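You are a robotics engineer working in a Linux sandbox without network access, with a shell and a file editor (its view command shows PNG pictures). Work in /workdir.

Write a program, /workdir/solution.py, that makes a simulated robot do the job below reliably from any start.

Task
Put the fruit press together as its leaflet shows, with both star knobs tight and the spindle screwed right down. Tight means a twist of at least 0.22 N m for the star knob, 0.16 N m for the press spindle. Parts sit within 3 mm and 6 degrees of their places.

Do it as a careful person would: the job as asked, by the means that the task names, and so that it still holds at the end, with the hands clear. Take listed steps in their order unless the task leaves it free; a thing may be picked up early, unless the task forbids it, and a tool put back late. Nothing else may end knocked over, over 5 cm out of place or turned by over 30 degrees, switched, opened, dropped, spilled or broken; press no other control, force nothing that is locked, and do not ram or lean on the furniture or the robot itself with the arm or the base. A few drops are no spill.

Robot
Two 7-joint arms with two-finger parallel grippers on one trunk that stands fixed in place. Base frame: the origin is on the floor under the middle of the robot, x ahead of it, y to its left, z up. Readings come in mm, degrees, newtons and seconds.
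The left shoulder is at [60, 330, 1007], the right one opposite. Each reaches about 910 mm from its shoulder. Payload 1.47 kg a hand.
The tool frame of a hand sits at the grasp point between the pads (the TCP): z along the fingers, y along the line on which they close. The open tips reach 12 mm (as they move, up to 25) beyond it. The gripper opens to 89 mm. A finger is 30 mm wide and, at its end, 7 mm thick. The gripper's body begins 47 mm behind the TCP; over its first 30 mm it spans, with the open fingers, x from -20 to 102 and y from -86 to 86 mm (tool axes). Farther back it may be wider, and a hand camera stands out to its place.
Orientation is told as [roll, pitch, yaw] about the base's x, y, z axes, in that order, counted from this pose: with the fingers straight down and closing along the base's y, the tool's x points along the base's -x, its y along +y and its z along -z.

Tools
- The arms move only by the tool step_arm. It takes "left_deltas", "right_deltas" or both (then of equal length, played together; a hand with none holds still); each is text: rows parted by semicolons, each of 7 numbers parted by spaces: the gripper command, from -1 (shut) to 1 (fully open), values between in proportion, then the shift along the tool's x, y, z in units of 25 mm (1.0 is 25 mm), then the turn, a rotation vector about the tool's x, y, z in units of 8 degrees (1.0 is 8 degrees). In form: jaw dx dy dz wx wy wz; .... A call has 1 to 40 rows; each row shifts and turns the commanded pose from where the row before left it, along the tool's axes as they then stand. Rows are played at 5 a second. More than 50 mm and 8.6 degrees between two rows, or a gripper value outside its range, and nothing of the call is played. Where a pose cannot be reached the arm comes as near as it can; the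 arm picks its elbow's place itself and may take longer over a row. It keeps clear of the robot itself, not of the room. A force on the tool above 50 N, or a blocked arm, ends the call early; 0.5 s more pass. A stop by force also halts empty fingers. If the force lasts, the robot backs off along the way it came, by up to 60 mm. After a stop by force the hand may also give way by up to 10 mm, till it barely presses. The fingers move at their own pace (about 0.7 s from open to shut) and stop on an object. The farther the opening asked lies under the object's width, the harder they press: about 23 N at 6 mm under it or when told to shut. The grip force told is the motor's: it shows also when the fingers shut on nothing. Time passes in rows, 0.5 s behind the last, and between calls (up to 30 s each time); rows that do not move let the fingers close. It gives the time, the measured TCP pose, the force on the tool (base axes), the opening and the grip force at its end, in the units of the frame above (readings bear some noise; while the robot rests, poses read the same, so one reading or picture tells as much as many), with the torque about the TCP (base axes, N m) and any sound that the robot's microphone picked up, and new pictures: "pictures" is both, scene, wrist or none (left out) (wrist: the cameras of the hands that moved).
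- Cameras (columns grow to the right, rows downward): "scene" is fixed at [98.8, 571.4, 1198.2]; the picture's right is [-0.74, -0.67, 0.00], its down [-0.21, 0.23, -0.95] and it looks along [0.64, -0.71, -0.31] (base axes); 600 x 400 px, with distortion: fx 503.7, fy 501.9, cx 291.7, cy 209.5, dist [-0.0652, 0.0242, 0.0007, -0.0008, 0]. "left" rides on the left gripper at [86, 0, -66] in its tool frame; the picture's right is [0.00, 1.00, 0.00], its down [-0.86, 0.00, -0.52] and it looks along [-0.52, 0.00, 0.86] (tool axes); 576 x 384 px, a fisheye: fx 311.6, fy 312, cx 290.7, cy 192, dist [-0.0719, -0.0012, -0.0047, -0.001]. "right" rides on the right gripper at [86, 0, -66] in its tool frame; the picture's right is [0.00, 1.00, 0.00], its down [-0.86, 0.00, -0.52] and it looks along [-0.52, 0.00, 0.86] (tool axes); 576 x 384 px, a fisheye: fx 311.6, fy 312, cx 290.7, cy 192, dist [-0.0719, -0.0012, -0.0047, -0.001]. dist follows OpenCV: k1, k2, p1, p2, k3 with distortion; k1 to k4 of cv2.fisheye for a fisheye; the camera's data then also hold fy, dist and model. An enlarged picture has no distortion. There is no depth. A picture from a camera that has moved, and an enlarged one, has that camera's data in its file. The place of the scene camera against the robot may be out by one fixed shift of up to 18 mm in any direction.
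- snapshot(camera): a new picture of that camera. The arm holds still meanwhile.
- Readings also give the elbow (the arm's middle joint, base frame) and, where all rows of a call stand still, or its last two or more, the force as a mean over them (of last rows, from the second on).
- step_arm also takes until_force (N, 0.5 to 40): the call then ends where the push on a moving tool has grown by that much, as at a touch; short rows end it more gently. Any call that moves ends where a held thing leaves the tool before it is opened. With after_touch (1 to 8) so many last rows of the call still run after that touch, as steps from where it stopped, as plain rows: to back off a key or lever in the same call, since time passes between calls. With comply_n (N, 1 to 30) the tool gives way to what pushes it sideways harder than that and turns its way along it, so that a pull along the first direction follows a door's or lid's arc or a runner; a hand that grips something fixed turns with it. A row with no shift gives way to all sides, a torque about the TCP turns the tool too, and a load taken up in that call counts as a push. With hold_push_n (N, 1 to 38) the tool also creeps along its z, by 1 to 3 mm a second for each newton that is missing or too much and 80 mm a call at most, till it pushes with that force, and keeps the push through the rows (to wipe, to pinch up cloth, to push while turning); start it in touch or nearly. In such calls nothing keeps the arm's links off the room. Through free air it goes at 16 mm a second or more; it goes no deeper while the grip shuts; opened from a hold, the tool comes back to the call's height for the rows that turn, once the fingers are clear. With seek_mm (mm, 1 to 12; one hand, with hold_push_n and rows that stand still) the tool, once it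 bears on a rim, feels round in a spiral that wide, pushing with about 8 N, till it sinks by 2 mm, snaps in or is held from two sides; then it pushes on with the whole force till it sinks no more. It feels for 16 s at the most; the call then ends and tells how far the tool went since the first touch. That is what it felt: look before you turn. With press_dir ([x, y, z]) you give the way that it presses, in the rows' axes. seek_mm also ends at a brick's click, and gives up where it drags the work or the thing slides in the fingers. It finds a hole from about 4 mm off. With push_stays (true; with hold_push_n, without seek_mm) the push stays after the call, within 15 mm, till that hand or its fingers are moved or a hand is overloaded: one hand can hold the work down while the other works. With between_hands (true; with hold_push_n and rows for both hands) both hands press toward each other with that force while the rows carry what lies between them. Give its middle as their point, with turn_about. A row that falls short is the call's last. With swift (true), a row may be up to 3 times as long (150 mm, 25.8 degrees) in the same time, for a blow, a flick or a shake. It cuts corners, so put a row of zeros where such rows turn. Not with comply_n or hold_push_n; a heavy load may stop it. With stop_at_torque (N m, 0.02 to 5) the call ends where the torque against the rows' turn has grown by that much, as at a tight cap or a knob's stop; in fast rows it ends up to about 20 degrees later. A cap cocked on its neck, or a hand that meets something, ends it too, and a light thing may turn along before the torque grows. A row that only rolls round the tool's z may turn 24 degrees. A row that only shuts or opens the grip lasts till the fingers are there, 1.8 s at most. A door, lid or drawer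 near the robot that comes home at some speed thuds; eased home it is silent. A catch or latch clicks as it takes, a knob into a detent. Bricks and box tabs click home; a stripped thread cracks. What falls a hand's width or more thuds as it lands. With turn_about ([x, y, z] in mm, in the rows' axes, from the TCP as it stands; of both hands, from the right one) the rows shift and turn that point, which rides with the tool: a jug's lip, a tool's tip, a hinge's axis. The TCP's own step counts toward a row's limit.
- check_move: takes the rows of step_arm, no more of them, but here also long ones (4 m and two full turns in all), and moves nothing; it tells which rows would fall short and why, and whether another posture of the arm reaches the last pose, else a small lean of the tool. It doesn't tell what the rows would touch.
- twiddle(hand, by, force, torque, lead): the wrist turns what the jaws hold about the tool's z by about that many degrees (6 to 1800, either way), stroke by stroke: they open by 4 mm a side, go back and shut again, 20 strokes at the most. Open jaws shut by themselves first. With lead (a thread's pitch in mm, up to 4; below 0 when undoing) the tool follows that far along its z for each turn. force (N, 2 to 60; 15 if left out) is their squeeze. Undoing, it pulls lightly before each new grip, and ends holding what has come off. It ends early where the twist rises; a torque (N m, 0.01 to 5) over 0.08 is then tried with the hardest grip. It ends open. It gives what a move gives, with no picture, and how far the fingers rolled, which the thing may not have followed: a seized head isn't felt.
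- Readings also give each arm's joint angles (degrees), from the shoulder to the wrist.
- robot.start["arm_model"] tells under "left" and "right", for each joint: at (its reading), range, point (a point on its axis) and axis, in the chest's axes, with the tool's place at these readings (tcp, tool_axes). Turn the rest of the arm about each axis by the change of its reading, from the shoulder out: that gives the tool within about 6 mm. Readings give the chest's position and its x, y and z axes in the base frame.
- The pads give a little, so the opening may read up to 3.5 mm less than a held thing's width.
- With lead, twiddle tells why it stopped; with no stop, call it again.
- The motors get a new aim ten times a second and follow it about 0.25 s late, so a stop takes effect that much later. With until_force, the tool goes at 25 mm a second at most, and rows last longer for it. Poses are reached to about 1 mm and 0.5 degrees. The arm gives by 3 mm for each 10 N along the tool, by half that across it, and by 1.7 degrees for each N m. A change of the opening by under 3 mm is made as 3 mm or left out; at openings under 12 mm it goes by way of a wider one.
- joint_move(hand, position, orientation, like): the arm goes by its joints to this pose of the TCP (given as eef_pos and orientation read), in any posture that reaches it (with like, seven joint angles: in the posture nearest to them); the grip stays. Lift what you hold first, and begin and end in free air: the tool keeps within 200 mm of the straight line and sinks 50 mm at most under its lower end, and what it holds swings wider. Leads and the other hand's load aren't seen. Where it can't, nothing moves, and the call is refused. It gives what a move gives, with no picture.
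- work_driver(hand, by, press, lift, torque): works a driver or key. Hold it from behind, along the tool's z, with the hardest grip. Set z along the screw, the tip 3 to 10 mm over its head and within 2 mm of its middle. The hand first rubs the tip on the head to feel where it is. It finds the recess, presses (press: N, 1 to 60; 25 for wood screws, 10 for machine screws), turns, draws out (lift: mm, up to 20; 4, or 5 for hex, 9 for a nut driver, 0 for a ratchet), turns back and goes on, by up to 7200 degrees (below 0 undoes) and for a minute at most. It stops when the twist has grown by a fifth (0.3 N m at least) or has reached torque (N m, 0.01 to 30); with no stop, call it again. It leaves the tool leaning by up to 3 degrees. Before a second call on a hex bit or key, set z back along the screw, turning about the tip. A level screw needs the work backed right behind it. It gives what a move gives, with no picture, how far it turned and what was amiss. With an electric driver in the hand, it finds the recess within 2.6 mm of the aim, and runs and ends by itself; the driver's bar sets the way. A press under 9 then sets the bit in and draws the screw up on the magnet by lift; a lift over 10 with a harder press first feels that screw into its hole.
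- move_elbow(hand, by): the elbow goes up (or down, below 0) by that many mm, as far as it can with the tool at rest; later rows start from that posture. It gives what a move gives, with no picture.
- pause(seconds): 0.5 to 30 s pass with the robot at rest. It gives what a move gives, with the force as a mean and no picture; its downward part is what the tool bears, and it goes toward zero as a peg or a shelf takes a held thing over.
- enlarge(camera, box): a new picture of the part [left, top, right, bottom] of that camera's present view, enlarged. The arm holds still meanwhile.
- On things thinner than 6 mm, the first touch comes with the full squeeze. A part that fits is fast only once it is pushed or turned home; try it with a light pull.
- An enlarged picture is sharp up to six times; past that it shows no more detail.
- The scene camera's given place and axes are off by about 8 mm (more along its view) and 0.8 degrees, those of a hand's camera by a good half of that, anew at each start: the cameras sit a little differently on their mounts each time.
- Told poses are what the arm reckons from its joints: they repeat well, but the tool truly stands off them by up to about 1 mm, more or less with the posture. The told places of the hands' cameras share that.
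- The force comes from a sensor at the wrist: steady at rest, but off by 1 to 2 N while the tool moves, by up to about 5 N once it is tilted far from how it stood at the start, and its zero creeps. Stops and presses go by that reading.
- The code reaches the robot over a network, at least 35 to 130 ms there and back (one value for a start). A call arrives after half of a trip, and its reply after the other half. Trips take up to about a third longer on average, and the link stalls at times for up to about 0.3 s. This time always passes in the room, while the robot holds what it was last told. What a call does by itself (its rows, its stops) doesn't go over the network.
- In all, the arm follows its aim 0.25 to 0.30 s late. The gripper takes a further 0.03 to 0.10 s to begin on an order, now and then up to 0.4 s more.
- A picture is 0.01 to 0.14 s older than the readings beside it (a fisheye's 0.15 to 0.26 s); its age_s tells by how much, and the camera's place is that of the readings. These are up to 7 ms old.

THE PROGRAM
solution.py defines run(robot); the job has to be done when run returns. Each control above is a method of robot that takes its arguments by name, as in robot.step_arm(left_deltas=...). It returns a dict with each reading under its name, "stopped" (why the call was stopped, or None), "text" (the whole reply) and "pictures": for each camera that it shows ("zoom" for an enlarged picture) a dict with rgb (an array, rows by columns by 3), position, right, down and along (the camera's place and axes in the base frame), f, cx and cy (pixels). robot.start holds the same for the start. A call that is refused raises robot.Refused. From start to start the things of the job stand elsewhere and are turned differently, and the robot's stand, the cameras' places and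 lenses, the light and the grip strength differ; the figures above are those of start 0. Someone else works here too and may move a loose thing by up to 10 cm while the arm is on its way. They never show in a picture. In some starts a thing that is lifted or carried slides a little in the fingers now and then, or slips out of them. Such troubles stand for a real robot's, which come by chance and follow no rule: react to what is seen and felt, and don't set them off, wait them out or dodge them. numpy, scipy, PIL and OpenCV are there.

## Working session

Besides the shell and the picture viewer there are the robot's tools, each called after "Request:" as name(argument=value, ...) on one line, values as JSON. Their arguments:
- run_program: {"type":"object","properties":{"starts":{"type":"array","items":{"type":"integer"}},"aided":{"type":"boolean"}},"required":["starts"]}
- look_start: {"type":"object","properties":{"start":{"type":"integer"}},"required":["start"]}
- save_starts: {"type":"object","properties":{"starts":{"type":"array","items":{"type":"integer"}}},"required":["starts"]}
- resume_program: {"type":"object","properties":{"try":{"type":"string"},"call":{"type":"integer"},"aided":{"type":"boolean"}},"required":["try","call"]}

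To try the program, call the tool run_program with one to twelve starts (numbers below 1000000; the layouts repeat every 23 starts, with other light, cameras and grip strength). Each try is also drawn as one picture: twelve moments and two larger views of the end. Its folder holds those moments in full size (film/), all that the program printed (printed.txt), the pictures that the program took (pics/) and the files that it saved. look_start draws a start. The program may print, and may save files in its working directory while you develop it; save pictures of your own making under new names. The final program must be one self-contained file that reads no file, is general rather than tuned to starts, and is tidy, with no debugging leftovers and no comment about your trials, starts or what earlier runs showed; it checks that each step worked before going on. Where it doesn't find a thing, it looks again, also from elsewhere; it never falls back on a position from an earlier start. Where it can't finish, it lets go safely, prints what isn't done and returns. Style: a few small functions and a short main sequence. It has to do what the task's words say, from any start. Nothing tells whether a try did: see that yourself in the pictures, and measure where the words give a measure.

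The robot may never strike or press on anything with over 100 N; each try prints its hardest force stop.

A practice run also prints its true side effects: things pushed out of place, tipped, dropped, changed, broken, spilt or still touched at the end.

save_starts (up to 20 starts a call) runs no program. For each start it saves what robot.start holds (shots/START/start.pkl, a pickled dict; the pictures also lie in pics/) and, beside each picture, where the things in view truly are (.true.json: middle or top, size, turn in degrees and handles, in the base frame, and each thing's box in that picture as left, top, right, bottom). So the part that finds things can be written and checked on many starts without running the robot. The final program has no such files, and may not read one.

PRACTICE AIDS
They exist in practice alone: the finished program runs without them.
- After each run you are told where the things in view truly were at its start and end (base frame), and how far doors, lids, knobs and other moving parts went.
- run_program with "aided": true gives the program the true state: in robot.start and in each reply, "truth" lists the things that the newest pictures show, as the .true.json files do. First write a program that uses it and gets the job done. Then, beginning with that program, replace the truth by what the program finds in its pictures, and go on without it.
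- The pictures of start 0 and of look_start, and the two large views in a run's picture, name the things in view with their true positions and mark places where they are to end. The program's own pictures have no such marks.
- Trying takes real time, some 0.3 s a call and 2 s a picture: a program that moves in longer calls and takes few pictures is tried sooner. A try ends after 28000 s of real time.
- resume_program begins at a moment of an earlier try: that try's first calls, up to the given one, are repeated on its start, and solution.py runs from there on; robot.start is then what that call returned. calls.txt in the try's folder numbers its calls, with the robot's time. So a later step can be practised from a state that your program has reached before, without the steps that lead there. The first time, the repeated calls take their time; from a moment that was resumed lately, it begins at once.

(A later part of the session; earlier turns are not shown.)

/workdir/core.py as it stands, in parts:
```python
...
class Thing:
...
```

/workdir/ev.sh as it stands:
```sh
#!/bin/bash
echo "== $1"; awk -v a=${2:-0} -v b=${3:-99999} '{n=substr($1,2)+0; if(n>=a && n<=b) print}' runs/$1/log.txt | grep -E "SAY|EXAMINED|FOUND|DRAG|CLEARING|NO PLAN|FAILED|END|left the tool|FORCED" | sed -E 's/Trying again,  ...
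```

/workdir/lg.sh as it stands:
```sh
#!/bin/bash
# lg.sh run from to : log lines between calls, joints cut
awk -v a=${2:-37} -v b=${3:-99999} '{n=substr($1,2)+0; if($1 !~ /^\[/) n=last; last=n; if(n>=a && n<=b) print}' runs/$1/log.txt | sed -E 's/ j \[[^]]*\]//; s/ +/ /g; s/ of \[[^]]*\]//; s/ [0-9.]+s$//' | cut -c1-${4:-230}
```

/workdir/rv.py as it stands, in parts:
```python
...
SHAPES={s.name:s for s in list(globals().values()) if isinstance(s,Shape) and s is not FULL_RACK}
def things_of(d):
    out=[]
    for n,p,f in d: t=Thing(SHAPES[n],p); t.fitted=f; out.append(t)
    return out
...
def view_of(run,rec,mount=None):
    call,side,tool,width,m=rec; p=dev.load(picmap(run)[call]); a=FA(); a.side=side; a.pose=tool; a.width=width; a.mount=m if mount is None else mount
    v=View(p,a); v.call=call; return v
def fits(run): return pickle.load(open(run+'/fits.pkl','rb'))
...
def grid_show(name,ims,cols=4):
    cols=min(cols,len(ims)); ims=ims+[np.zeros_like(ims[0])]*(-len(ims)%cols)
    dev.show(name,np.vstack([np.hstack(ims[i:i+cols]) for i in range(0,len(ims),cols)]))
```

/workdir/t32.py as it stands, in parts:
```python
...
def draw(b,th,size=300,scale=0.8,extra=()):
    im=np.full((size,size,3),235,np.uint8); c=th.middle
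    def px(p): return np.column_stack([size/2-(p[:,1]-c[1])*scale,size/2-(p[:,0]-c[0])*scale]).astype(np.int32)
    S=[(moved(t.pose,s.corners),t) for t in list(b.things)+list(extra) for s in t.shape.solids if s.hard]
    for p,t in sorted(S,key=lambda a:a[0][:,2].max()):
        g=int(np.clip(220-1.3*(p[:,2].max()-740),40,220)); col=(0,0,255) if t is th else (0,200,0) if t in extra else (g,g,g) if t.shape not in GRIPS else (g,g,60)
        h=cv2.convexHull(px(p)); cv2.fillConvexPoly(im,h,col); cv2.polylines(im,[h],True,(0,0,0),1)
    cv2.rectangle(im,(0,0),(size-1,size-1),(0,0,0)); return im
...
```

```bash
cd /workdir; ./lg.sh 021_start31 570 584 200; echo; ./lg.sh 021_start33 670 684 200; ./lg.sh 021_start33 714 731 200; echo; ./lg.sh 021_start37 553 566 200; ls runs/021_start31/pics | tail -80 | head -5; ls runs/021_start31
```

```text
[570] r t1153 4 [565.6 -400.6 829.3] [0.3 10.0 -131.3] F [-0.4 0.6 0.3] T [-0.08 -0.05 0.00] w 37.7
[571] r t1156 9 {'until_force': 6} [567.8 -398.4 767.9] [-0.3 9.9 -131.4] F [-0.4 0.9 0.1] T [-0.09 -0.11 0.00] w 37.7
[572] r t1158 1 [567.7 -398.3 768.1] [-0.3 9.9 -131.4] F [-0.3 0.5 0.1] T [-0.05 -0.04 0.01] w 27.5
[573] r t1160 5 [568.1 -398.4 793.7] [-0.3 9.9 -131.4] F [-0.8 0.5 -1.7] T [-0.04 -0.14 0.00] w 27.5
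[574] r t1167 26 [713.1 -40.1 1000.8] [0.2 -80.5 -45.1] F [-0.7 0.6 -1.2] T [0.03 0.02 0.05] w 27.5
[575] fit spindle pics 575 1 at [725.0 -51.7 946.9] step [-0.9 -0.0 -0.4 -0.0 -0.5 0.1] score 0.75 share 0.65
[576] fit crossbeam pics 576 1 at [725.2 -51.3 897.9] step [0.2 0.1 0.0 0.0 0.0 0.0] score 0.32 share 0.15
[576] truth-fit [-0.2 0.3 1.9] tilt 0 vs 0.0 yaw -0.2
[577] r t1169 2 [713.1 -40.2 1001.9] [-1.2 -79.4 -43.8] F [-0.6 0.4 -1.3] T [0.02 0.00 0.05] w 27.5
[578] r t1170 2 {'until_force': 6} [714.7 -40.2 986.7] [-1.3 -79.5 -43.6] F [-0.8 0.4 -1.3] T [0.02 0.00 0.08] w 27.5
[579] r t1174 14 {'until_force': 5} [714.0 -40.8 949.2] [-1.1 -79.6 -43.9] F [1.6 -0.9 0.0] T [-0.01 -0.05 0.06] w 27.5
[580] r t1174 1 [712.6 -37.8 945.1] [-3.2 -79.5 -41.5] F [-1.5 3.2 -4.6] T [-0.10 0.08 0.07] w 38.0
[581] r t1177 7 [699.2 -26.2 1007.2] [0.9 -79.7 -45.6] F [-0.7 0.4 -0.2] T [0.00 -0.02 0.07] w 37.7
[582] fit spindle pics 582 1 at [724.4 -51.5 884.8] step [-0.5 -0.1 -5.1 -0.0 0.1 -0.0] score 0.27 share 0.69
[582] SAY Trying again, as the spindle is not where it was
[583] r t1178 1 [699.2 -26.4 1007.0] [0.8 -79.7 -45.5] F [-0.6 0.4 -0.2] T [0.00 -0.01 0.07] w 37.7
[583] SEARCH spindle
[584] r t1183 20 [700.0 -551.0 1079.9] [-0.1 30.8 -180.0] F [-0.6 0.7 -0.1] T [-0.06 -0.07 -0.02] w 0.0

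[670] r t1315 4 [645.4 -348.6 829.3] [-0.1 -10.0 148.2] F [0.1 -1.1 -0.4] T [0.17 0.04 -0.01] w 38.1
[671] r t1318 9 {'until_force': 6} [641.8 -346.4 768.2] [-0.1 -10.1 148.7] F [0.2 -1.1 -0.3] T [0.17 0.03 -0.01] w 38.1
[672] r t1319 1 [642.9 -346.3 768.3] [-0.1 -10.0 148.7] F [0.5 -1.6 -0.1] T [0.16 0.03 -0.02] w 27.6
[673] r t1321 5 [642.0 -346.8 793.3] [-0.1 -10.1 148.7] F [0.2 -1.2 -1.6] T [0.19 0.04 -0.01] w 27.6
[674] r t1328 27 [710.0 5.0 1000.2] [0.9 79.8 165.5] F [0.2 -0.7 -1.2] T [0.02 0.03 0.09] w 27.6
[675] fit spindle pics 675 1 at [724.9 0.8 944.2] step [-1.2 -0.0 -0.7 0.2 0.1 -0.1] score 0.38 share 1.00
[676] fit crossbeam pics 676 1 at [725.5 -0.2 898.5] step [0.7 0.3 0.0 0.0 0.0 0.1] score 0.90 share 0.45
[676] truth-fit [-0.5 -0.8 1.3] tilt 0 vs 0.0 yaw 0.0
[677] r t1330 2 [709.5 3.7 1000.7] [-0.9 80.2 164.2] F [0.1 -0.6 -1.2] T [0.02 0.02 0.10] w 27.6
[678] r t1331 2 {'until_force': 6} [709.4 4.2 988.1] [0.6 79.7 165.7] F [0.0 -0.3 -1.5] T [0.01 0.00 0.05] w 27.6
[679] r t1334 14 {'until_force': 5} [710.0 3.8 949.3] [0.8 79.7 165.9] F [0.1 -0.5 -1.2] T [0.01 0.03 0.07] w 27.6
[680] r t1335 1 [710.0 3.8 949.8] [0.7 79.7 165.2] F [0.0 -0.7 -1.3] T [0.02 0.02 0.10] w 37.5
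[681] r t1338 8 [690.8 9.5 1008.0] [0.7 79.7 165.2] F [0.2 -0.6 -1.3] T [0.04 0.03 0.07] w 37.5
[682] fit spindle pics 682 1 at [725.7 -0.5 893.0] step [1.0 0.1 2.5 -0.0 0.1 0.3] score 0.09 share 0.51
[682] SAY Trying again, as the spindle is not where it was
[683] r t1339 1 [690.8 9.5 1008.5] [0.7 79.7 165.3] F [0.1 -0.9 -1.6] T [0.03 -0.02 0.11] w 37.5
[683] SEARCH spindle
[684] r t1343 18 [700.9 -549.8 1080.4] [-0.1 31.0 179.9] F [0.3 -0.8 -0.3] T [0.11 0.02 0.07] w 0.0 heard: thud, thud stopped in row 18 (right hand): the held thing left the tool; the commanded pose i
[714] GUESS 6 spindle 0.84[674 -585 752] 0.84[675 -584 751] 0.84[675 -585 753]
[714] fit spindle pics 706 4 at [710.8 -605.5 750.3] step [-1.4 1.1 -1.5 0.0 0.0 0.0] score 0.76 share 1.00
[714] fit spindle pics 706 4 at [710.8 -605.5 750.3] step [-0.0 0.0 -0.1 0.0 0.0 0.0] score 0.76 share 1.00
[714] fit spindle pics 706 4 at [711.1 -605.6 751.6] step [-1.4 1.4 -0.6 13.8 -4.1 -3.2] score 0.91 share 1.00
[714] fit spindle pics 706 4 at [711.1 -605.6 751.9] step [-0.0 -0.1 0.0 0.4 -0.7 -0.1] score 0.93 share 1.00
[714] fit spindle pics 706 4 at [710.8 -605.5 750.3] step [-0.3 0.9 -1.2 0.0 0.0 0.4] score 0.76 share 1.00
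[714] fit spindle pics 706 4 at [710.8 -605.5 750.3] step [-0.0 -0.0 -0.0 0.0 0.0 -0.0] score 0.76 share 1.00
[714] fit spindle pics 706 4 at [711.0 -605.7 751.5] step [-0.4 1.2 -0.9 -1.6 -2.3 1.3] score 0.87 share 1.00
[714] fit spindle pics 706 4 at [711.1 -605.7 751.4] step [0.0 0.0 -0.1 -0.0 -0.3 0.0] score 0.86 share 1.00
[714] fit spindle pics 706 4 at [710.8 -605.5 750.4] step [-1.3 0.0 -2.1 0.0 0.0 0.0] score 0.76 share 1.00
[714] fit spindle pics 706 4 at [710.8 -605.5 750.3] step [-0.0 0.0 -0.1 -0.0 -0.0 0.0] score 0.76 share 1.00
[714] fit spindle pics 706 4 at [711.1 -605.6 751.9] step [-1.3 0.3 -1.2 9.1 -1.5 -1.7] score 0.93 share 1.00
[714] fit spindle pics 706 4 at [711.1 -605.6 752.0] step [-0.0 -0.0 -0.0 0.1 -0.0 -0.0] score 0.93 share 1.00
[714] fit spindle pics 706 4 at [710.8 -605.5 750.4] step [0.5 0.9 -1.8 0.0 -0.0 -1.1] score 0.77 share 1.00
[714] fit spindle pics 706 4 at [710.8 -605.5 750.3] step [0.0 0.0 -0.1 0.0 -0.0 0.0] score 0.76 share 1.00
[714] fit spindle pics 706 4 at [711.1 -605.5 752.2] step [0.4 1.2 -0.9 -2.5 5.1 -0.4] score 0.92 share 1.00
[714] fit spindle pics 706 4 at [711.1 -605.6 752.1] step [0.0 0.0 0.0 -0.1 0.7 -0.0] score 0.93 share 1.00
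[714] EXAMINED 0.91 [676.0 -584.3 753.0] up [-0.20 0.98 -0.02]
[714] FOUND truth
[714] planned in
[714] TAKE spindle r g17 w28 take (662 -580 772) lean16 h14 c14.4 | put (707 10 950) lean80 h-30 CAMLOW c3.5 gap4 
[715] r t1405 5 [656.4 -581.4 846.0] [-11.7 10.9 146.9] F [0.2 -1.1 -0.2] T [0.16 0.02 0.04] w 38.1
[716] fit spindle pics 716 1 at [711.4 -603.8 753.8] step [0.3 1.7 0.0 0.0 0.0 0.2] score 0.55 share 0.96
[717] r t1406 4 [656.8 -579.9 832.4] [-11.7 10.9 147.0] F [0.2 -0.9 -0.7] T [0.14 0.02 0.04] w 38.1
[718] r t1409 9 {'until_force': 6} [661.7 -579.0 771.5] [-11.7 10.9 147.0] F [0.4 -0.9 -0.4] T [0.14 0.05 0.05] w 38.1
[719] r t1410 1 [661.7 -578.9 771.5] [-11.7 10.9 146.5] F [0.5 -0.7 -0.4] T [0.12 0.05 0.04] w 27.9
[720] r t1412 5 [661.6 -579.1 796.7] [-11.7 10.9 146.5] F [0.3 -0.9 -1.9] T [0.14 0.02 0.04] w 27.9
[721] r t1420 36 [701.4 -5.6 995.8] [26.9 -76.4 -61.5] F [0.4 -0.7 -1.4] T [0.03 0.02 0.06] w 27.9
[722] r t1421 2 [707.6 9.0 1001.2] [0.4 -80.1 -30.5] F [0.3 -0.8 -1.4] T [0.02 0.02 0.08] w 27.9
[723] fit spindle pics 723 1 at [724.7 -1.1 946.5] step [0.1 -0.1 -0.5 0.2 -1.0 0.0] score 0.78 share 0.66
[724] fit crossbeam pics 724 1 at [725.6 -0.4 898.5] step [0.8 0.1 0.0 0.0 0.0 0.0] score 0.26 share 0.35
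[724] truth-fit [-0.6 -0.6 1.3] tilt 0 vs 0.0 yaw 0.1
[725] r t1422 2 [708.5 9.2 1001.8] [0.8 -79.0 -30.3] F [0.3 -0.7 -1.4] T [0.02 0.02 0.07] w 27.9
[726] r t1424 2 {'until_force': 6} [709.1 8.4 988.3] [0.6 -79.0 -30.7] F [0.4 -0.8 -1.5] T [0.02 0.01 0.06] w 27.9
[727] r t1427 14 {'until_force': 5} [708.2 9.4 949.9] [-1.4 -78.6 -28.7] F [0.3 -0.5 -1.0] T [0.05 0.06 0.04] w 27.9
[728] r t1428 1 [708.2 9.3 949.9] [-1.5 -78.6 -28.7] F [0.4 -0.8 -0.9] T [0.02 0.03 0.03] w 37.5
[729] r t1430 8 [690.8 19.9 1009.4] [-0.8 -78.8 -29.2] F [0.2 -0.8 -0.3] T [0.01 -0.02 0.09] w 37.5
[730] fit spindle pics 730 1 at [724.2 -0.6 894.2] step [-0.5 0.0 3.7 -0.2 0.1 -0.4] score 0.18 share 0.72
[730] SAY Trying again, as the spindle is not where it was
[731] r t1431 1 [690.7 19.7 1008.8] [-1.1 -78.8 -28.9] F [0.2 -0.7 -0.4] T [-0.01 -0.05 0.07] w 37.5
[731] SEARCH spindle

[553] r t1132 4 [602.2 -409.5 830.6] [0.1 -10.3 109.4] F [-0.7 -1.0 0.4] T [0.15 -0.13 0.02] w 38.4
[554] r t1136 9 {'until_force': 6} [602.0 -405.4 770.7] [-0.2 -10.0 110.0] F [-0.5 -0.7 0.7] T [0.11 -0.12 0.02] w 38.4
[555] r t1137 1 [602.1 -405.9 771.1] [-0.1 -9.8 109.9] F [-0.4 -0.2 1.0] T [0.14 -0.14 0.03] w 28.0
[556] r t1138 5 [601.7 -406.1 795.8] [0.0 -9.9 109.9] F [-0.5 -0.8 -1.1] T [0.15 -0.11 0.02] w 28.0
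[557] r t1146 29 [710.9 4.3 1002.3] [1.5 80.1 166.1] F [-1.4 -1.0 -1.1] T [0.05 -0.03 0.24] w 28.0
[558] fit spindle pics 558 1 at [727.3 -0.5 948.0] step [0.5 0.2 -0.0 -0.1 0.0 0.2] score 0.49 share 1.00
[559] fit crossbeam pics 559 1 at [724.4 0.3 900.4] step [-0.9 0.9 0.0 0.0 0.0 -0.0] score 0.87 share 0.46
[559] truth-fit [-0.4 -0.3 -0.6] tilt 0 vs 0.0 yaw 0.1
[560] r t1148 2 [707.4 4.3 1002.5] [1.1 80.0 166.3] F [-1.2 -1.1 -1.0] T [0.06 -0.01 0.24] w 28.0
[561] r t1149 2 {'until_force': 6} [709.1 5.1 989.9] [1.3 80.1 166.5] F [-1.4 -1.1 -0.9] T [0.07 -0.01 0.24] w 28.0
[562] r t1153 14 {'until_force': 5} [707.4 5.2 950.4] [1.0 80.0 165.7] F [-1.4 -1.1 -0.8] T [0.07 0.01 0.24] w 27.6
[563] r t1154 1 [707.4 5.2 950.2] [1.0 80.0 165.6] F [-1.3 -1.1 -0.9] T [0.07 0.01 0.25] w 37.6
[564] r t1156 8 [688.1 9.6 1009.3] [0.9 80.0 165.6] F [-1.5 -1.4 0.0] T [0.06 -0.08 0.29] w 38.0
[565] fit spindle pics 565 1 at [724.0 0.2 889.3] step [-1.4 0.8 -3.1 -0.1 -0.1 0.1] score 0.22 share 0.52
[565] SAY Trying again, as the spindle is not where it was
[566] r t1157 1 [687.9 9.8 1010.1] [1.0 80.0 165.6] F [-1.6 -1.3 0.0] T [0.06 -0.07 0.28] w 38.0
[566] SEARCH spindle
727_zoom.json
727_zoom.png
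729_zoom.json
729_zoom.png
737_zoom.json
calls.txt
film
film.png
fits.pkl
log.txt
pics
printed.txt
searches.pkl
solution.py
state_105.pkl
state_122.pkl
state_139.pkl
state_154.pkl
state_168.pkl
state_189.pkl
state_206.pkl
state_221.pkl
state_237.pkl
state_252.pkl
state_267.pkl
state_288.pkl
state_305.pkl
state_322.pkl
state_337.pkl
state_353.pkl
state_378.pkl
state_477.pkl
state_498.pkl
state_56.pkl
state_567.pkl
state_669.pkl
state_73.pkl
state_775.pkl
state_781.pkl
state_90.pkl
world.pkl
```

```bash
cd /workdir; cat rv.py | head -70; ls runs/021_start33/pics | sed -n '1,400p' | grep png | tr '\n' ' ' | tail -c 1500
```

```text
"""replay views of a run"""
from ba import *
import json,glob
SHAPES={s.name:s for s in list(globals().values()) if isinstance(s,Shape) and s is not FULL_RACK}
def things_of(d):
    out=[]
    for n,p,f in d: t=Thing(SHAPES[n],p); t.fitted=f; out.append(t)
    return out
@lru_cache(None)
def picmap(run):
    calls=[int(l.split()[0]) for l in open(run+'/calls.txt') if 'enlarge' in l]
    files=sorted(glob.glob(run+'/pics/*_zoom.png'),key=lambda f:int(f.split('/')[-1].split('_')[0]))
    if '/018_' in run:
        for l in open(run+'/log.txt'):
            if '] REFUSED' in l: k=int(l[1:l.index(']')]); calls=[c+(c>=k) for c in calls]
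    return dict(zip(calls[::-1],files[::-1]))
def view_of(run,rec,mount=None):
    call,side,tool,width,m=rec; p=dev.load(picmap(run)[call]); a=FA(); a.side=side; a.pose=tool; a.width=width; a.mount=m if mount is None else mount
    v=View(p,a); v.call=call; return v
def fits(run): return pickle.load(open(run+'/fits.pkl','rb'))
def survey_of(run):
    W=pickle.load(open(run+'/world.pkl','rb')); F=fits(run)
    return W,[view_of(run,r,W['arms'][r[1]]['mount']) for r in F[0]['views']]
class R: pass
def bench_of(W,things=True):
    r=R(); r.start=pickle.load(open('shots/0/start.pkl','rb')); b=Bench(r); b.table=W['table']
    if things: b.things=things_of(W['things'])
    return b
def show_fits(run,calls,name='f',size=400,cols=4):
    ims=[]
    for f in fits(run):
        if len(f['views'])==1 and f['views'][0][0] in calls:
            v=view_of(run,f['views'][0]); im=cv2.resize(draw(v,[Thing(SHAPES[f['shape']],f['after'])],things_of(f['others'])),(size,size),interpolation=cv2.INTER_AREA)
            cv2.putText(im,'%d %s %.2f'%(v.call,f['shape'],f['score']),(4,16),0,.55,(255,255,0),1); ims.append(im)
    grid_show(name,ims,cols)
def grid_show(name,ims,cols=4):
    cols=min(cols,len(ims)); ims=ims+[np.zeros_like(ims[0])]*(-len(ims)%cols)
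    dev.show(name,np.vstack([np.hstack(ims[i:i+cols]) for i in range(0,len(ims),cols)]))
.png 246_zoom.png 253_zoom.png 255_zoom.png 261_zoom.png 262_zoom.png 269_zoom.png 271_zoom.png 277_zoom.png 278_zoom.png 285_zoom.png 287_zoom.png 293_zoom.png 294_zoom.png 301_zoom.png 309_zoom.png 316_zoom.png 317_zoom.png 323_zoom.png 327_zoom.png 334_zoom.png 335_zoom.png 341_zoom.png 346_zoom.png 352_zoom.png 353_zoom.png 360_zoom.png 364_zoom.png 370_zoom.png 371_zoom.png 378_zoom.png 380_zoom.png 386_zoom.png 387_zoom.png 394_zoom.png 396_zoom.png 403_zoom.png 404_zoom.png 415_zoom.png 416_zoom.png 428_zoom.png 429_zoom.png 440_zoom.png 446_zoom.png 451_zoom.png 453_zoom.png 456_zoom.png 458_zoom.png 462_zoom.png 464_zoom.png 466_zoom.png 468_zoom.png 472_zoom.png 475_zoom.png 483_zoom.png 485_zoom.png 487_zoom.png 494_zoom.png 495_zoom.png 504_zoom.png 623_zoom.png 629_zoom.png 630_zoom.png 639_zoom.png 723_zoom.png 729_zoom.png 730_zoom.png 736_zoom.png 740_zoom.png 742_zoom.png 744_zoom.png 746_zoom.png 751_zoom.png 753_zoom.png 755_zoom.png 757_zoom.png 761_zoom.png 763_zoom.png 765_zoom.png 769_zoom.png 771_zoom.png 778_zoom.png 779_zoom.png 786_zoom.png 789_zoom.png 791_zoom.png 793_zoom.png 795_zoom.png 799_zoom.png 801_zoom.png 803_zoom.png 805_zoom.png 809_zoom.png 811_zoom.png 813_zoom.png 815_zoom.png 819_zoom.png 821_zoom.png 823_zoom.png 825_zoom.png 829_zoom.png 832_zoom.png 834_zoom.png 836_zoom.png 840_zoom.png 842_zoom.png 844_zoom.png 846_zoom.png 850_zoom.png 852_zoom.png 854_zoom.png 856_zoom.png 860_zoom.png 862_zoom.png 864_zoom.png 866_zoom.png 
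```

```bash
cd /workdir; export OMP_NUM_THREADS=1 OPENBLAS_NUM_THREADS=1; cat > t47.py <<'E'
from rv import *
ims=[]
for run,calls in (('021_start31',(575,576,582)),('021_start33',(675,676,682)),('021_start33',(723,724,730)),('021_start37',(558,559,565))):
    run='runs/'+run
    for f in fits(run):
        if len(f['views'])==1 and f['views'][0][0] in calls:
            v=view_of(run,f['views'][0]); im=cv2.resize(draw(v,[Thing(SHAPES[f['shape']],f['after'])],things_of(f['others'])),(400,400),interpolation=cv2.INTER_AREA)
            cv2.putText(im,'%d %s %.2f'%(v.call,f['shape'],f['score']),(4,16),0,.55,(255,255,0),1); ims.append(im)
grid_show('f',ims,3)
E
python t47.py
```

```text
(no output)
```

View /workdir/tmp/f.png

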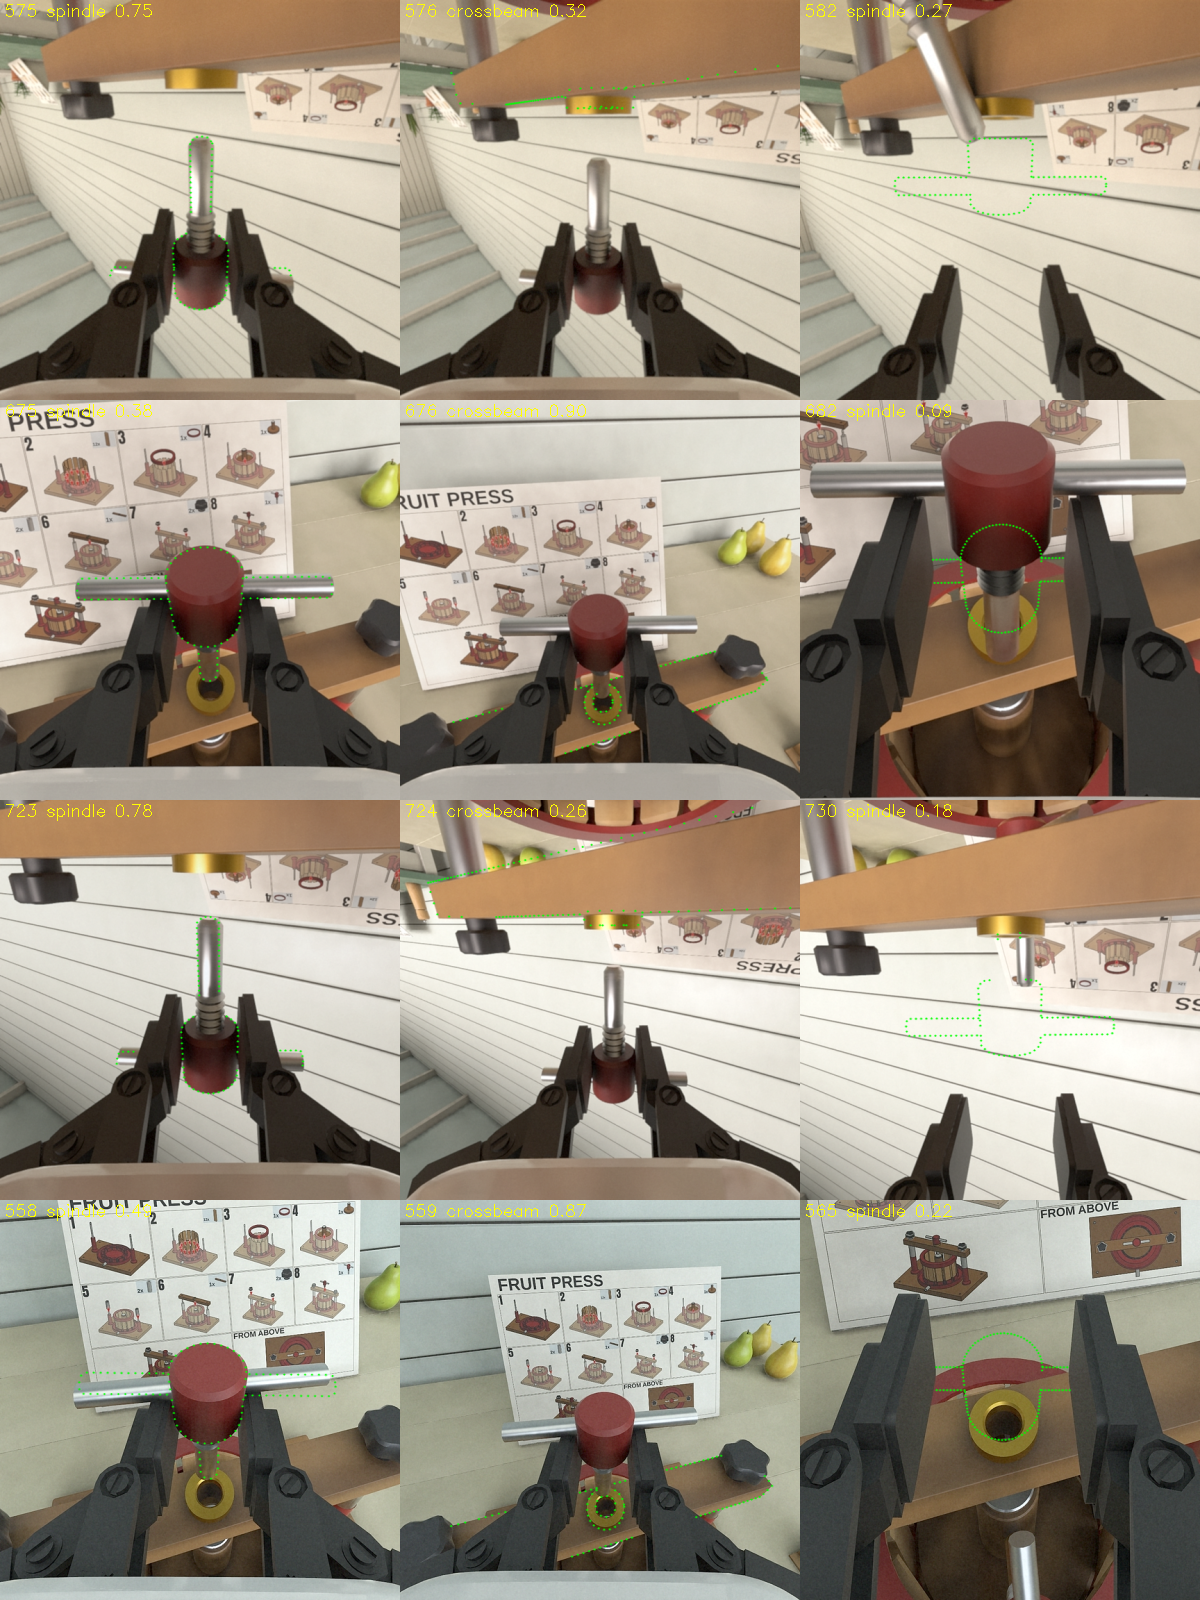

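```bash
cd /workdir; for s in 34 39 42; do ./ev.sh 021_start$s | cut -c1-200; grep TAKE runs/021_start$s/log.txt | grep -v stave | cut -c1-150; done
```

```text
== 021_start34
[599] END real 2364 rss 390 cpu 115
[224] TAKE hoop r g1 w16 take (744 -419 775) lean35 h-54  c7.8 | put (765 -147 897) lean35 h45  c4.6 gap9 
[245] TAKE pressing plate l g4 w32 take (819 246 824) lean30 h23  c7.7 | put (716 -94 871) lean30 h-30  c1.0 gap0 
[262] TAKE sleeve r g6 w22 take (603 -41 802) lean30 h-25  c5.1 | put (717 -225 902) lean30 h45  c0.8 gap0 
[279] TAKE sleeve l g6 w22 take (636 386 802) lean30 h56  c8.6 | put (716 27 902) lean30 h-45  c0.7 gap0 
[300] TAKE crossbeam r g30 w36 take (564 -113 773) lean30 h91  c6.5 | put (725 -109 933) lean30 h90  c2.3 gap0 
[317] TAKE star knob r g6 w33 take (555 -283 774) lean30 h-65  c9.8 | put (719 10 966) lean30 h60  c0.5 gap0 
[429] TAKE star knob r g16 w33 take (593 -451 774) lean30 h42  c7.9 | put (718 -224 966) lean30 h45  c0.5 gap0 
[550] TAKE spindle r g2 w28 take (652 -357 828) lean30 h-90  c7.4 | put (714 -102 976) lean30 h15  c0.3 gap0 
== 021_start39
[271] SAY the pressing plate is not where it was
[300] EXAMINED 0.93 [892 319 781] up [0.00 0.00 1.00]
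[300] FOUND truth ([893, 319, 783], 0, 122)
[624] SAY the right arm was stopped: stopped in row 8 (right hand): the arm was blocked (hand on something outside); the commanded pose is now the measured one
[678] END real 2754 rss 415 cpu 150
[250] TAKE hoop r g1 w16 take (741 -432 772) lean35 h-54  c9.8 | put (765 -49 894) lean35 h45  c4.5 gap9 
[267] TAKE pressing plate l g4 w32 take (860 250 822) lean30 h-10  c6.9 | put (715 -1 868) lean30 h-0  c0.8 gap0 
[300] TAKE pressing plate l g7 w32 take (881 322 831) lean40 h-11  c8.6 | put (713 -4 875) lean40 h15  c0.8 gap0 
[315] TAKE sleeve l g8 w22 take (753 285 799) lean40 h-44  c8.7 | put (718 -107 899) lean40 h-60  c0.9 gap0 
[330] TAKE sleeve l g6 w22 take (530 331 799) lean30 h80  c7.5 | put (717 125 899) lean30 h-45  c0.7 gap0 
[345] TAKE crossbeam l g33 w36 take (552 -44 770) lean40 h-74  c6.4 | put (725 11 930) lean40 h-90  c2.4 gap0 
[360] TAKE star knob l g14 w33 take (526 -233 771) lean20 h-65  c9.8 | put (718 115 962) lean20 h15  c0.4 gap0 
[494] TAKE star knob r g16 w33 take (560 -306 771) lean30 h-66  c8.0 | put (718 -126 963) lean30 h45  c0.5 gap0 
[596] TAKE spindle r g35 w8 take (715 -336 767) lean0 h120 CAMLOW c7.5 | put (584 -156 767) lean0 h-165 CAMLOW c1.1 gap0 STATION up0
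[610] TAKE spindle r g14 w28 take (552 -177 769) lean10 h150 CAMLOW c7.1 | put (708 4 949) lean80 h-15  c3.2 gap4 
== 021_start42
[318] r t657 28 [596 -47 875] [0 29 -144]
[318] SAY the star knob slipped
[357] EXAMINED 0.75 [605 179 758] up [0.09 1.00 -0.01]
[357] FOUND truth
[377] SAY the star knob is not where it was
[411] EXAMINED 0.91 [725 16 942] up [0.00 0.00 1.00]
[411] FOUND truth
[706] END real 2956 rss 404 cpu 205
[225] TAKE hoop r g1 w16 take (823 -455 773) lean35 h25  c7.7 | put (765 -149 895) lean35 h45  c4.6 gap9 
[246] TAKE pressing plate l g7 w32 take (897 199 831) lean40 h-4  c9.7 | put (713 -100 877) lean40 h-0  c0.7 gap0 
[263] TAKE sleeve r g6 w22 take (567 -83 800) lean30 h-25  c5.0 | put (717 -226 900) lean30 h45  c0.8 gap0 
[280] TAKE sleeve r g6 w22 take (561 198 800) lean30 h11  c5.5 | put (717 10 900) lean30 h45  c0.7 gap0 
[295] TAKE crossbeam r g30 w36 take (517 -13 772) lean30 h87  c7.3 | put (725 -110 932) lean30 h90  c2.2 gap0 
[311] TAKE star knob r g16 w33 take (577 -290 773) lean30 h-66  c9.7 | put (720 9 964) lean30 h60  c0.5 gap0 
[357] TAKE star knob r g42 w33 take (587 187 771) lean56 h-25  c9.5 | put (718 5 963) lean35 h60 CAMLOW c2.9 gap0 
[504] TAKE star knob r g16 w33 take (573 -410 773) lean30 h-73  c7.9 | put (718 -225 964) lean30 h45  c0.5 gap0 
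[597] TAKE spindle r g15 w28 take (656 -447 770) lean10 h-22  c8.8 | put (713 -88 950) lean80 h-45 CAMLOW c3.4 gap4 
```

```bash
cd /workdir; ./lg.sh 021_start39 610 645 230 | grep -v "fit \|truth-fit"; echo; grep -n "force\b\|N)" runs/021_start42/log.txt | grep -v until_force | head;  ./lg.sh 021_start42 357 379 260 | grep -v "fit \|truth-fit"|tail -24; ./lg.sh 021_start42 600 620 230 | grep -v "fit \|truth-fit"
```

```text
[610] planned in
[610] TAKE spindle r g14 w28 take (552 -177 769) lean10 h150 CAMLOW c7.1 | put (708 4 949) lean80 h-15 c3.2 gap4 
[611] r t1221 12 [555.1 -179.1 842.9] [0.1 -9.7 150.2] F [0.2 -0.3 0.1] T [0.05 0.03 0.00] w 38.1
[613] r t1223 4 [555.6 -175.8 828.7] [0.1 -10.2 148.7] F [-0.2 -0.4 0.6] T [0.05 -0.04 0.01] w 38.1
[614] r t1226 9 {'until_force': 6} [552.6 -173.5 768.3] [0.1 -10.2 148.7] F [0.0 -0.6 0.4] T [0.10 -0.01 0.00] w 38.1
[615] r t1228 1 [552.5 -173.6 768.4] [0.1 -9.7 148.7] F [0.2 -0.8 0.4] T [0.07 0.03 0.00] w 27.6
[616] r t1229 5 [551.8 -172.6 794.3] [0.1 -9.7 148.8] F [-0.2 -0.4 -1.1] T [0.07 -0.03 -0.01] w 27.6
[617] r t1235 19 [710.2 1.2 1001.0] [-1.6 79.7 163.0] F [2.4 -2.0 -1.1] T [0.02 0.10 0.26] w 27.6
[620] r t1237 2 [711.3 2.6 1000.4] [-1.7 79.6 163.3] F [2.6 -2.1 -1.2] T [0.03 0.07 0.27] w 27.6
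[621] r t1238 2 {'until_force': 6} [710.0 4.5 989.1] [1.6 79.9 166.6] F [2.9 -1.9 -1.0] T [0.04 0.12 0.23] w 27.6
[622] r t1242 14 {'until_force': 5} [710.7 3.1 948.2] [1.7 79.9 166.7] F [2.3 -2.0 -1.3] T [0.02 0.06 0.26] w 27.6
[623] r t1242 1 [710.7 3.0 947.9] [-1.1 79.9 164.0] F [2.4 -1.4 -1.4] T [-0.01 0.04 0.16] w 37.5
[624] r t1245 8 [687.8 9.1 949.1] [9.1 75.1 175.0] F [4.6 -0.4 -4.5] T [0.14 0.17 0.26] w 37.2 stops so far: 1 stopped in row 8 (right hand): the arm was blocked (hand on something outside); the commanded pose is now the measured 
[624] SAY Trying again, as the right arm was stopped: stopped in row 8 (right hand): the arm was blocked (hand on something outside); the commanded pose is now the measured one
[624] DONE spindle
[625] r t1250 20 [615.5 -539.8 1082.7] [0.6 25.5 180.0] F [1.3 -0.7 -0.1] T [0.10 0.16 0.09] w 37.5 stops so far: 1
[626] r t1252 1 [619.6 -540.1 1078.3] [0.1 25.0 -180.0] F [1.1 -0.8 0.3] T [0.12 0.16 0.08] w 37.5 stops so far: 1
[627] l t1256 16 [759.6 -7.6 1028.5] [0.3 35.1 135.2] F [0.4 0.3 -0.2] T [-0.04 0.04 -0.03] w 0.0 stops so far: 1
[628] l t1259 7 {'until_force': 6} [758.9 -7.3 973.2] [-0.3 34.9 135.0] F [0.4 0.2 -0.2] T [-0.03 0.06 -0.02] w 0.0 stops so far: 1
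[629] l t1267 36 {'until_force': 4} [697.6 33.3 971.5] [0.4 35.1 135.3] F [-1.1 -0.1 -0.2] T [-0.05 0.08 -0.06] w 0.0 stops so far: 1
[630] l t1275 36 {'until_force': 4} [723.8 -37.6 968.6] [-0.2 34.9 134.5] F [1.5 0.3 0.6] T [-0.06 0.06 -0.06] w 0.0 stops so far: 1
[631] l t1282 36 {'until_force': 4} [742.4 36.0 966.4] [-0.2 34.8 135.0] F [-0.2 1.1 -0.4] T [-0.01 0.06 -0.03] w 0.0 stops so far: 1
[632] l t1290 36 {'until_force': 4} [686.0 -11.4 964.2] [0.4 35.1 135.3] F [0.3 0.1 -0.4] T [-0.07 0.01 -0.03] w 0.0 stops so far: 1
[633] l t1298 36 {'until_force': 4} [759.1 -8.7 961.4] [-0.3 35.2 134.8] F [0.0 0.5 -0.3] T [-0.07 0.01 -0.01] w 0.0 stops so far: 1
[634] l t1306 36 {'until_force': 4} [697.2 33.2 959.3] [0.0 34.7 134.9] F [-1.0 -0.8 -0.4] T [-0.03 0.02 -0.04] w 0.0 stops so far: 1
[635] l t1314 36 {'until_force': 4} [738.3 38.2 957.5] [0.3 35.4 135.1] F [-0.3 0.5 -0.5] T [0.00 0.00 -0.01] w 0.0 stops so far: 1
[636] l t1322 36 {'until_force': 4} [761.7 1.2 957.8] [-0.1 34.7 135.0] F [0.1 0.8 0.0] T [-0.04 0.04 -0.02] w 0.0 stops so far: 1
[637] l t1330 36 {'until_force': 4} [737.5 -33.1 957.9] [-0.3 35.2 134.8] F [1.0 0.5 0.3] T [0.01 0.03 0.00] w 0.0 stops so far: 1
[638] l t1332 36 {'until_force': 4} [734.0 -34.0 957.0] [0.0 34.7 134.9] F [0.4 0.4 -0.2] T [-0.04 0.06 -0.04] w 0.0 stops so far: 1 stopped in row 7 (left hand): the force on the tool changed by as much as was asked; the commande
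[639] l t1333 2 [740.7 -32.0 956.9] [0.3 35.3 135.6] F [0.2 0.3 -0.6] T [-0.05 0.01 -0.02] w 0.0 stops so far: 1
[640] twist -0.007
[641] l t1335 1 [734.3 -33.9 957.0] [-0.2 35.0 134.8] F [-0.4 0.5 -0.8] T [-0.09 -0.05 0.00] w 0.0 stops so far: 1
[642] twist -0.000
[643] l t1337 1 [733.8 -35.1 957.4] [-0.1 34.9 134.9] F [0.0 0.3 -0.3] T [-0.05 0.01 -0.01] w 0.0 stops so far: 1
[644] twist -0.014
[645] l t1339 1 [733.3 -34.8 957.7] [-0.2 35.0 134.9] F [3.2 -0.4 -0.3] T [-0.05 0.03 -0.03] w 0.0 stops so far: 1

577:[382]     r t788 1  [705.7 -259.5 941.8] [-1.4 -14.1 30.9] F [0.3 0.1 1.2] T [-0.05 0.03 -0.04] w 46.5 j [53 51 -73 86 60 70 124] stops so far: 1, the hardest at 50 N stopped (right hand): the force on the tool passed its limit at 50 N (the readings are from after the stop); the commanded pose is now the measured one
[357] EXAMINED 0.75 [605.0 179.0 758.1] up [0.09 1.00 -0.01]
[357] FOUND truth
[357] planned in
[357] TAKE star knob r g42 w33 take (587 187 771) lean56 h-25 c9.5 | put (718 5 963) lean35 h60 CAMLOW c2.9 gap0 
[358] l t750 12 [620.2 542.0 1078.6] [0.0 24.8 -179.9] F [-0.8 -0.5 -0.5] T [0.08 -0.15 0.05] w 0.0
[359] l t750 1 [620.4 540.2 1078.7] [0.0 24.8 -179.9] F [-0.4 -0.3 -0.3] T [0.05 -0.07 0.04] w 0.0
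[360] r t756 21 [571.6 193.6 836.0] [9.6 55.3 166.6] F [0.1 0.8 -0.4] T [-0.07 -0.03 -0.13] w 42.8
[362] r t757 4 [572.0 194.2 821.9] [8.7 55.4 166.5] F [0.1 0.9 -0.5] T [-0.07 -0.04 -0.14] w 42.8
[363] r t760 8 {'until_force': 6} [587.3 187.4 770.8] [9.3 55.8 166.9] F [0.1 0.9 -0.9] T [-0.10 -0.08 -0.15] w 42.8
[364] r t761 1 [587.2 187.5 770.9] [9.3 55.8 166.9] F [0.0 0.9 -0.8] T [-0.09 -0.07 -0.14] w 34.1
[365] r t763 5 [587.1 187.3 795.5] [9.3 55.8 167.0] F [0.3 0.8 -0.9] T [-0.07 -0.03 -0.15] w 34.1
[366] r t768 20 [718.3 5.8 981.7] [0.2 -34.7 59.7] F [-0.1 0.6 -1.1] T [-0.01 -0.03 -0.05] w 34.1
[369] r t770 2 [717.8 5.3 981.6] [0.7 -34.1 59.5] F [0.0 0.4 -1.0] T [0.03 -0.02 -0.03] w 34.1
[370] r t771 2 {'until_force': 6} [717.4 5.8 968.4] [0.7 -34.1 59.5] F [-0.1 0.5 -1.2] T [0.03 -0.04 -0.04] w 34.1
[371] r t773 4 {'until_force': 5} [717.8 4.4 960.9] [1.4 -34.6 59.1] F [-1.4 -1.1 1.0] T [0.02 0.00 -0.02] w 34.1
[372] r t775 11 {'stop_at_torque': 0.25} [709.4 15.2 960.5] [2.0 -34.5 5.7] F [-0.8 1.3 -0.2] T [-0.10 -0.11 -0.13] w 33.5 stopped in row 11 (right hand): the torque grew by the amount asked; the commanded pose is now the measured one
[373] r t776 1 [709.5 15.1 960.5] [2.1 -34.2 5.8] F [-2.2 1.8 -3.7] T [-0.17 -0.04 -0.10] w 33.5
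[374] r t777 1 [709.6 15.1 960.6] [2.1 -34.0 5.8] F [-2.3 1.9 -7.2] T [-0.16 0.02 -0.11] w 33.5
[375] r t779 1 [709.6 15.1 960.7] [2.0 -34.0 5.9] F [0.3 0.8 -0.7] T [-0.07 -0.01 -0.10] w 43.1
[376] r t782 8 [697.9 13.2 1036.6] [2.0 -34.1 5.9] F [0.3 0.7 -1.0] T [-0.06 -0.04 -0.08] w 43.1
[377] SAY Trying again, as the star knob is not where it was
[378] r t783 1 [697.9 13.1 1036.5] [2.0 -34.1 5.9] F [0.3 0.7 -0.9] T [-0.06 -0.03 -0.08] w 43.1
[378] SEARCH star knob
[379] r t784 31 [694.5 2.8 1037.5] [5.6 -34.0 -1.4] F [0.3 0.6 -1.0] T [-0.06 -0.03 -0.08] w 43.1 right hand out of reach, approached as far as the arm can: row 1 (row 1: joint 7 at its end (1 is at the shoulder); short by 3.0 mm and 2.0 degrees)
[600] r t1245 4 [653.9 -446.2 829.4] [0.0 10.3 157.7] F [0.1 0.6 -0.2] T [-0.06 -0.01 -0.04] w 38.1 stops so far: 1, the hardest at 50 N
[601] r t1248 8 {'until_force': 6} [656.3 -446.6 769.8] [0.0 10.0 157.4] F [0.5 0.3 0.3] T [-0.06 0.03 -0.04] w 38.4 stops so far: 1, the hardest at 50 N
[602] r t1249 1 [656.0 -446.6 769.1] [0.0 9.9 157.4] F [0.4 0.9 0.0] T [-0.06 0.01 -0.04] w 27.9 stops so far: 1, the hardest at 50 N
[603] r t1251 5 [656.7 -446.5 794.6] [0.0 10.0 157.4] F [0.1 0.7 -1.7] T [-0.08 -0.01 -0.04] w 27.9 stops so far: 1, the hardest at 50 N
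[604] r t1259 29 [713.9 -89.0 1002.6] [-0.8 -79.7 -44.3] F [0.2 1.0 -1.9] T [-0.04 -0.04 -0.17] w 27.6 stops so far: 1, the hardest at 50 N
[607] r t1261 2 [713.6 -88.3 1003.1] [-4.9 -79.8 -40.7] F [0.1 1.1 -1.6] T [-0.04 -0.03 -0.16] w 27.6 stops so far: 1, the hardest at 50 N
[608] r t1262 2 {'until_force': 6} [713.6 -89.7 988.4] [-5.6 -79.3 -39.6] F [0.2 1.1 -1.6] T [-0.03 -0.02 -0.17] w 27.6 stops so far: 1, the hardest at 50 N
[609] r t1265 14 {'until_force': 5} [713.0 -88.7 949.5] [-5.5 -79.4 -39.7] F [1.9 0.1 -1.1] T [-0.04 -0.06 -0.16] w 27.6 stops so far: 1, the hardest at 50 N
[610] r t1266 1 [712.8 -88.1 949.1] [-5.6 -79.4 -39.6] F [0.2 1.0 -1.7] T [-0.03 -0.02 -0.17] w 37.5 stops so far: 1, the hardest at 50 N
[611] r t1268 8 [699.3 -73.4 1008.2] [-5.5 -79.4 -39.7] F [0.1 1.0 -0.4] T [-0.04 -0.05 -0.17] w 37.5 stops so far: 1, the hardest at 50 N
[612] DONE spindle
[613] r t1274 23 [748.6 -130.2 1029.8] [0.0 24.7 -165.2] F [0.2 0.5 -0.4] T [-0.04 -0.01 -0.06] w 0.0 stops so far: 1, the hardest at 50 N
[614] r t1277 7 {'until_force': 6} [749.0 -127.9 974.4] [0.1 25.2 -165.0] F [0.1 0.8 0.0] T [-0.07 -0.01 -0.08] w 0.0 stops so far: 1, the hardest at 50 N
[615] r t1286 36 {'until_force': 4} [715.1 -63.8 972.4] [0.0 25.1 -165.0] F [-0.3 1.9 -1.7] T [-0.06 0.04 -0.04] w 0.0 stops so far: 1, the hardest at 50 N
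[616] r t1295 36 {'until_force': 4} [704.0 -135.5 970.7] [-0.3 24.8 -165.2] F [0.1 -0.6 -0.2] T [-0.07 -0.01 -0.06] w 0.0 stops so far: 1, the hardest at 50 N
[617] r t1303 36 {'until_force': 4} [756.0 -83.8 968.1] [0.0 25.2 -165.0] F [-0.2 1.3 -0.3] T [-0.06 -0.01 -0.08] w 0.0 stops so far: 1, the hardest at 50 N
[618] r t1309 36 {'until_force': 4} [690.9 -125.0 966.2] [0.5 24.9 -164.8] F [0.2 0.7 -0.5] T [-0.06 -0.01 -0.07] w 0.0 stops so far: 1, the hardest at 50 N stopped in row 30 (right hand): the force on the tool changed by as much 
[619] r t1310 2 [694.1 -130.6 965.3] [-0.3 24.8 -165.2] F [0.2 0.8 -0.4] T [-0.08 -0.01 -0.08] w 0.0 stops so far: 1, the hardest at 50 N
[620] twist -0.102
```

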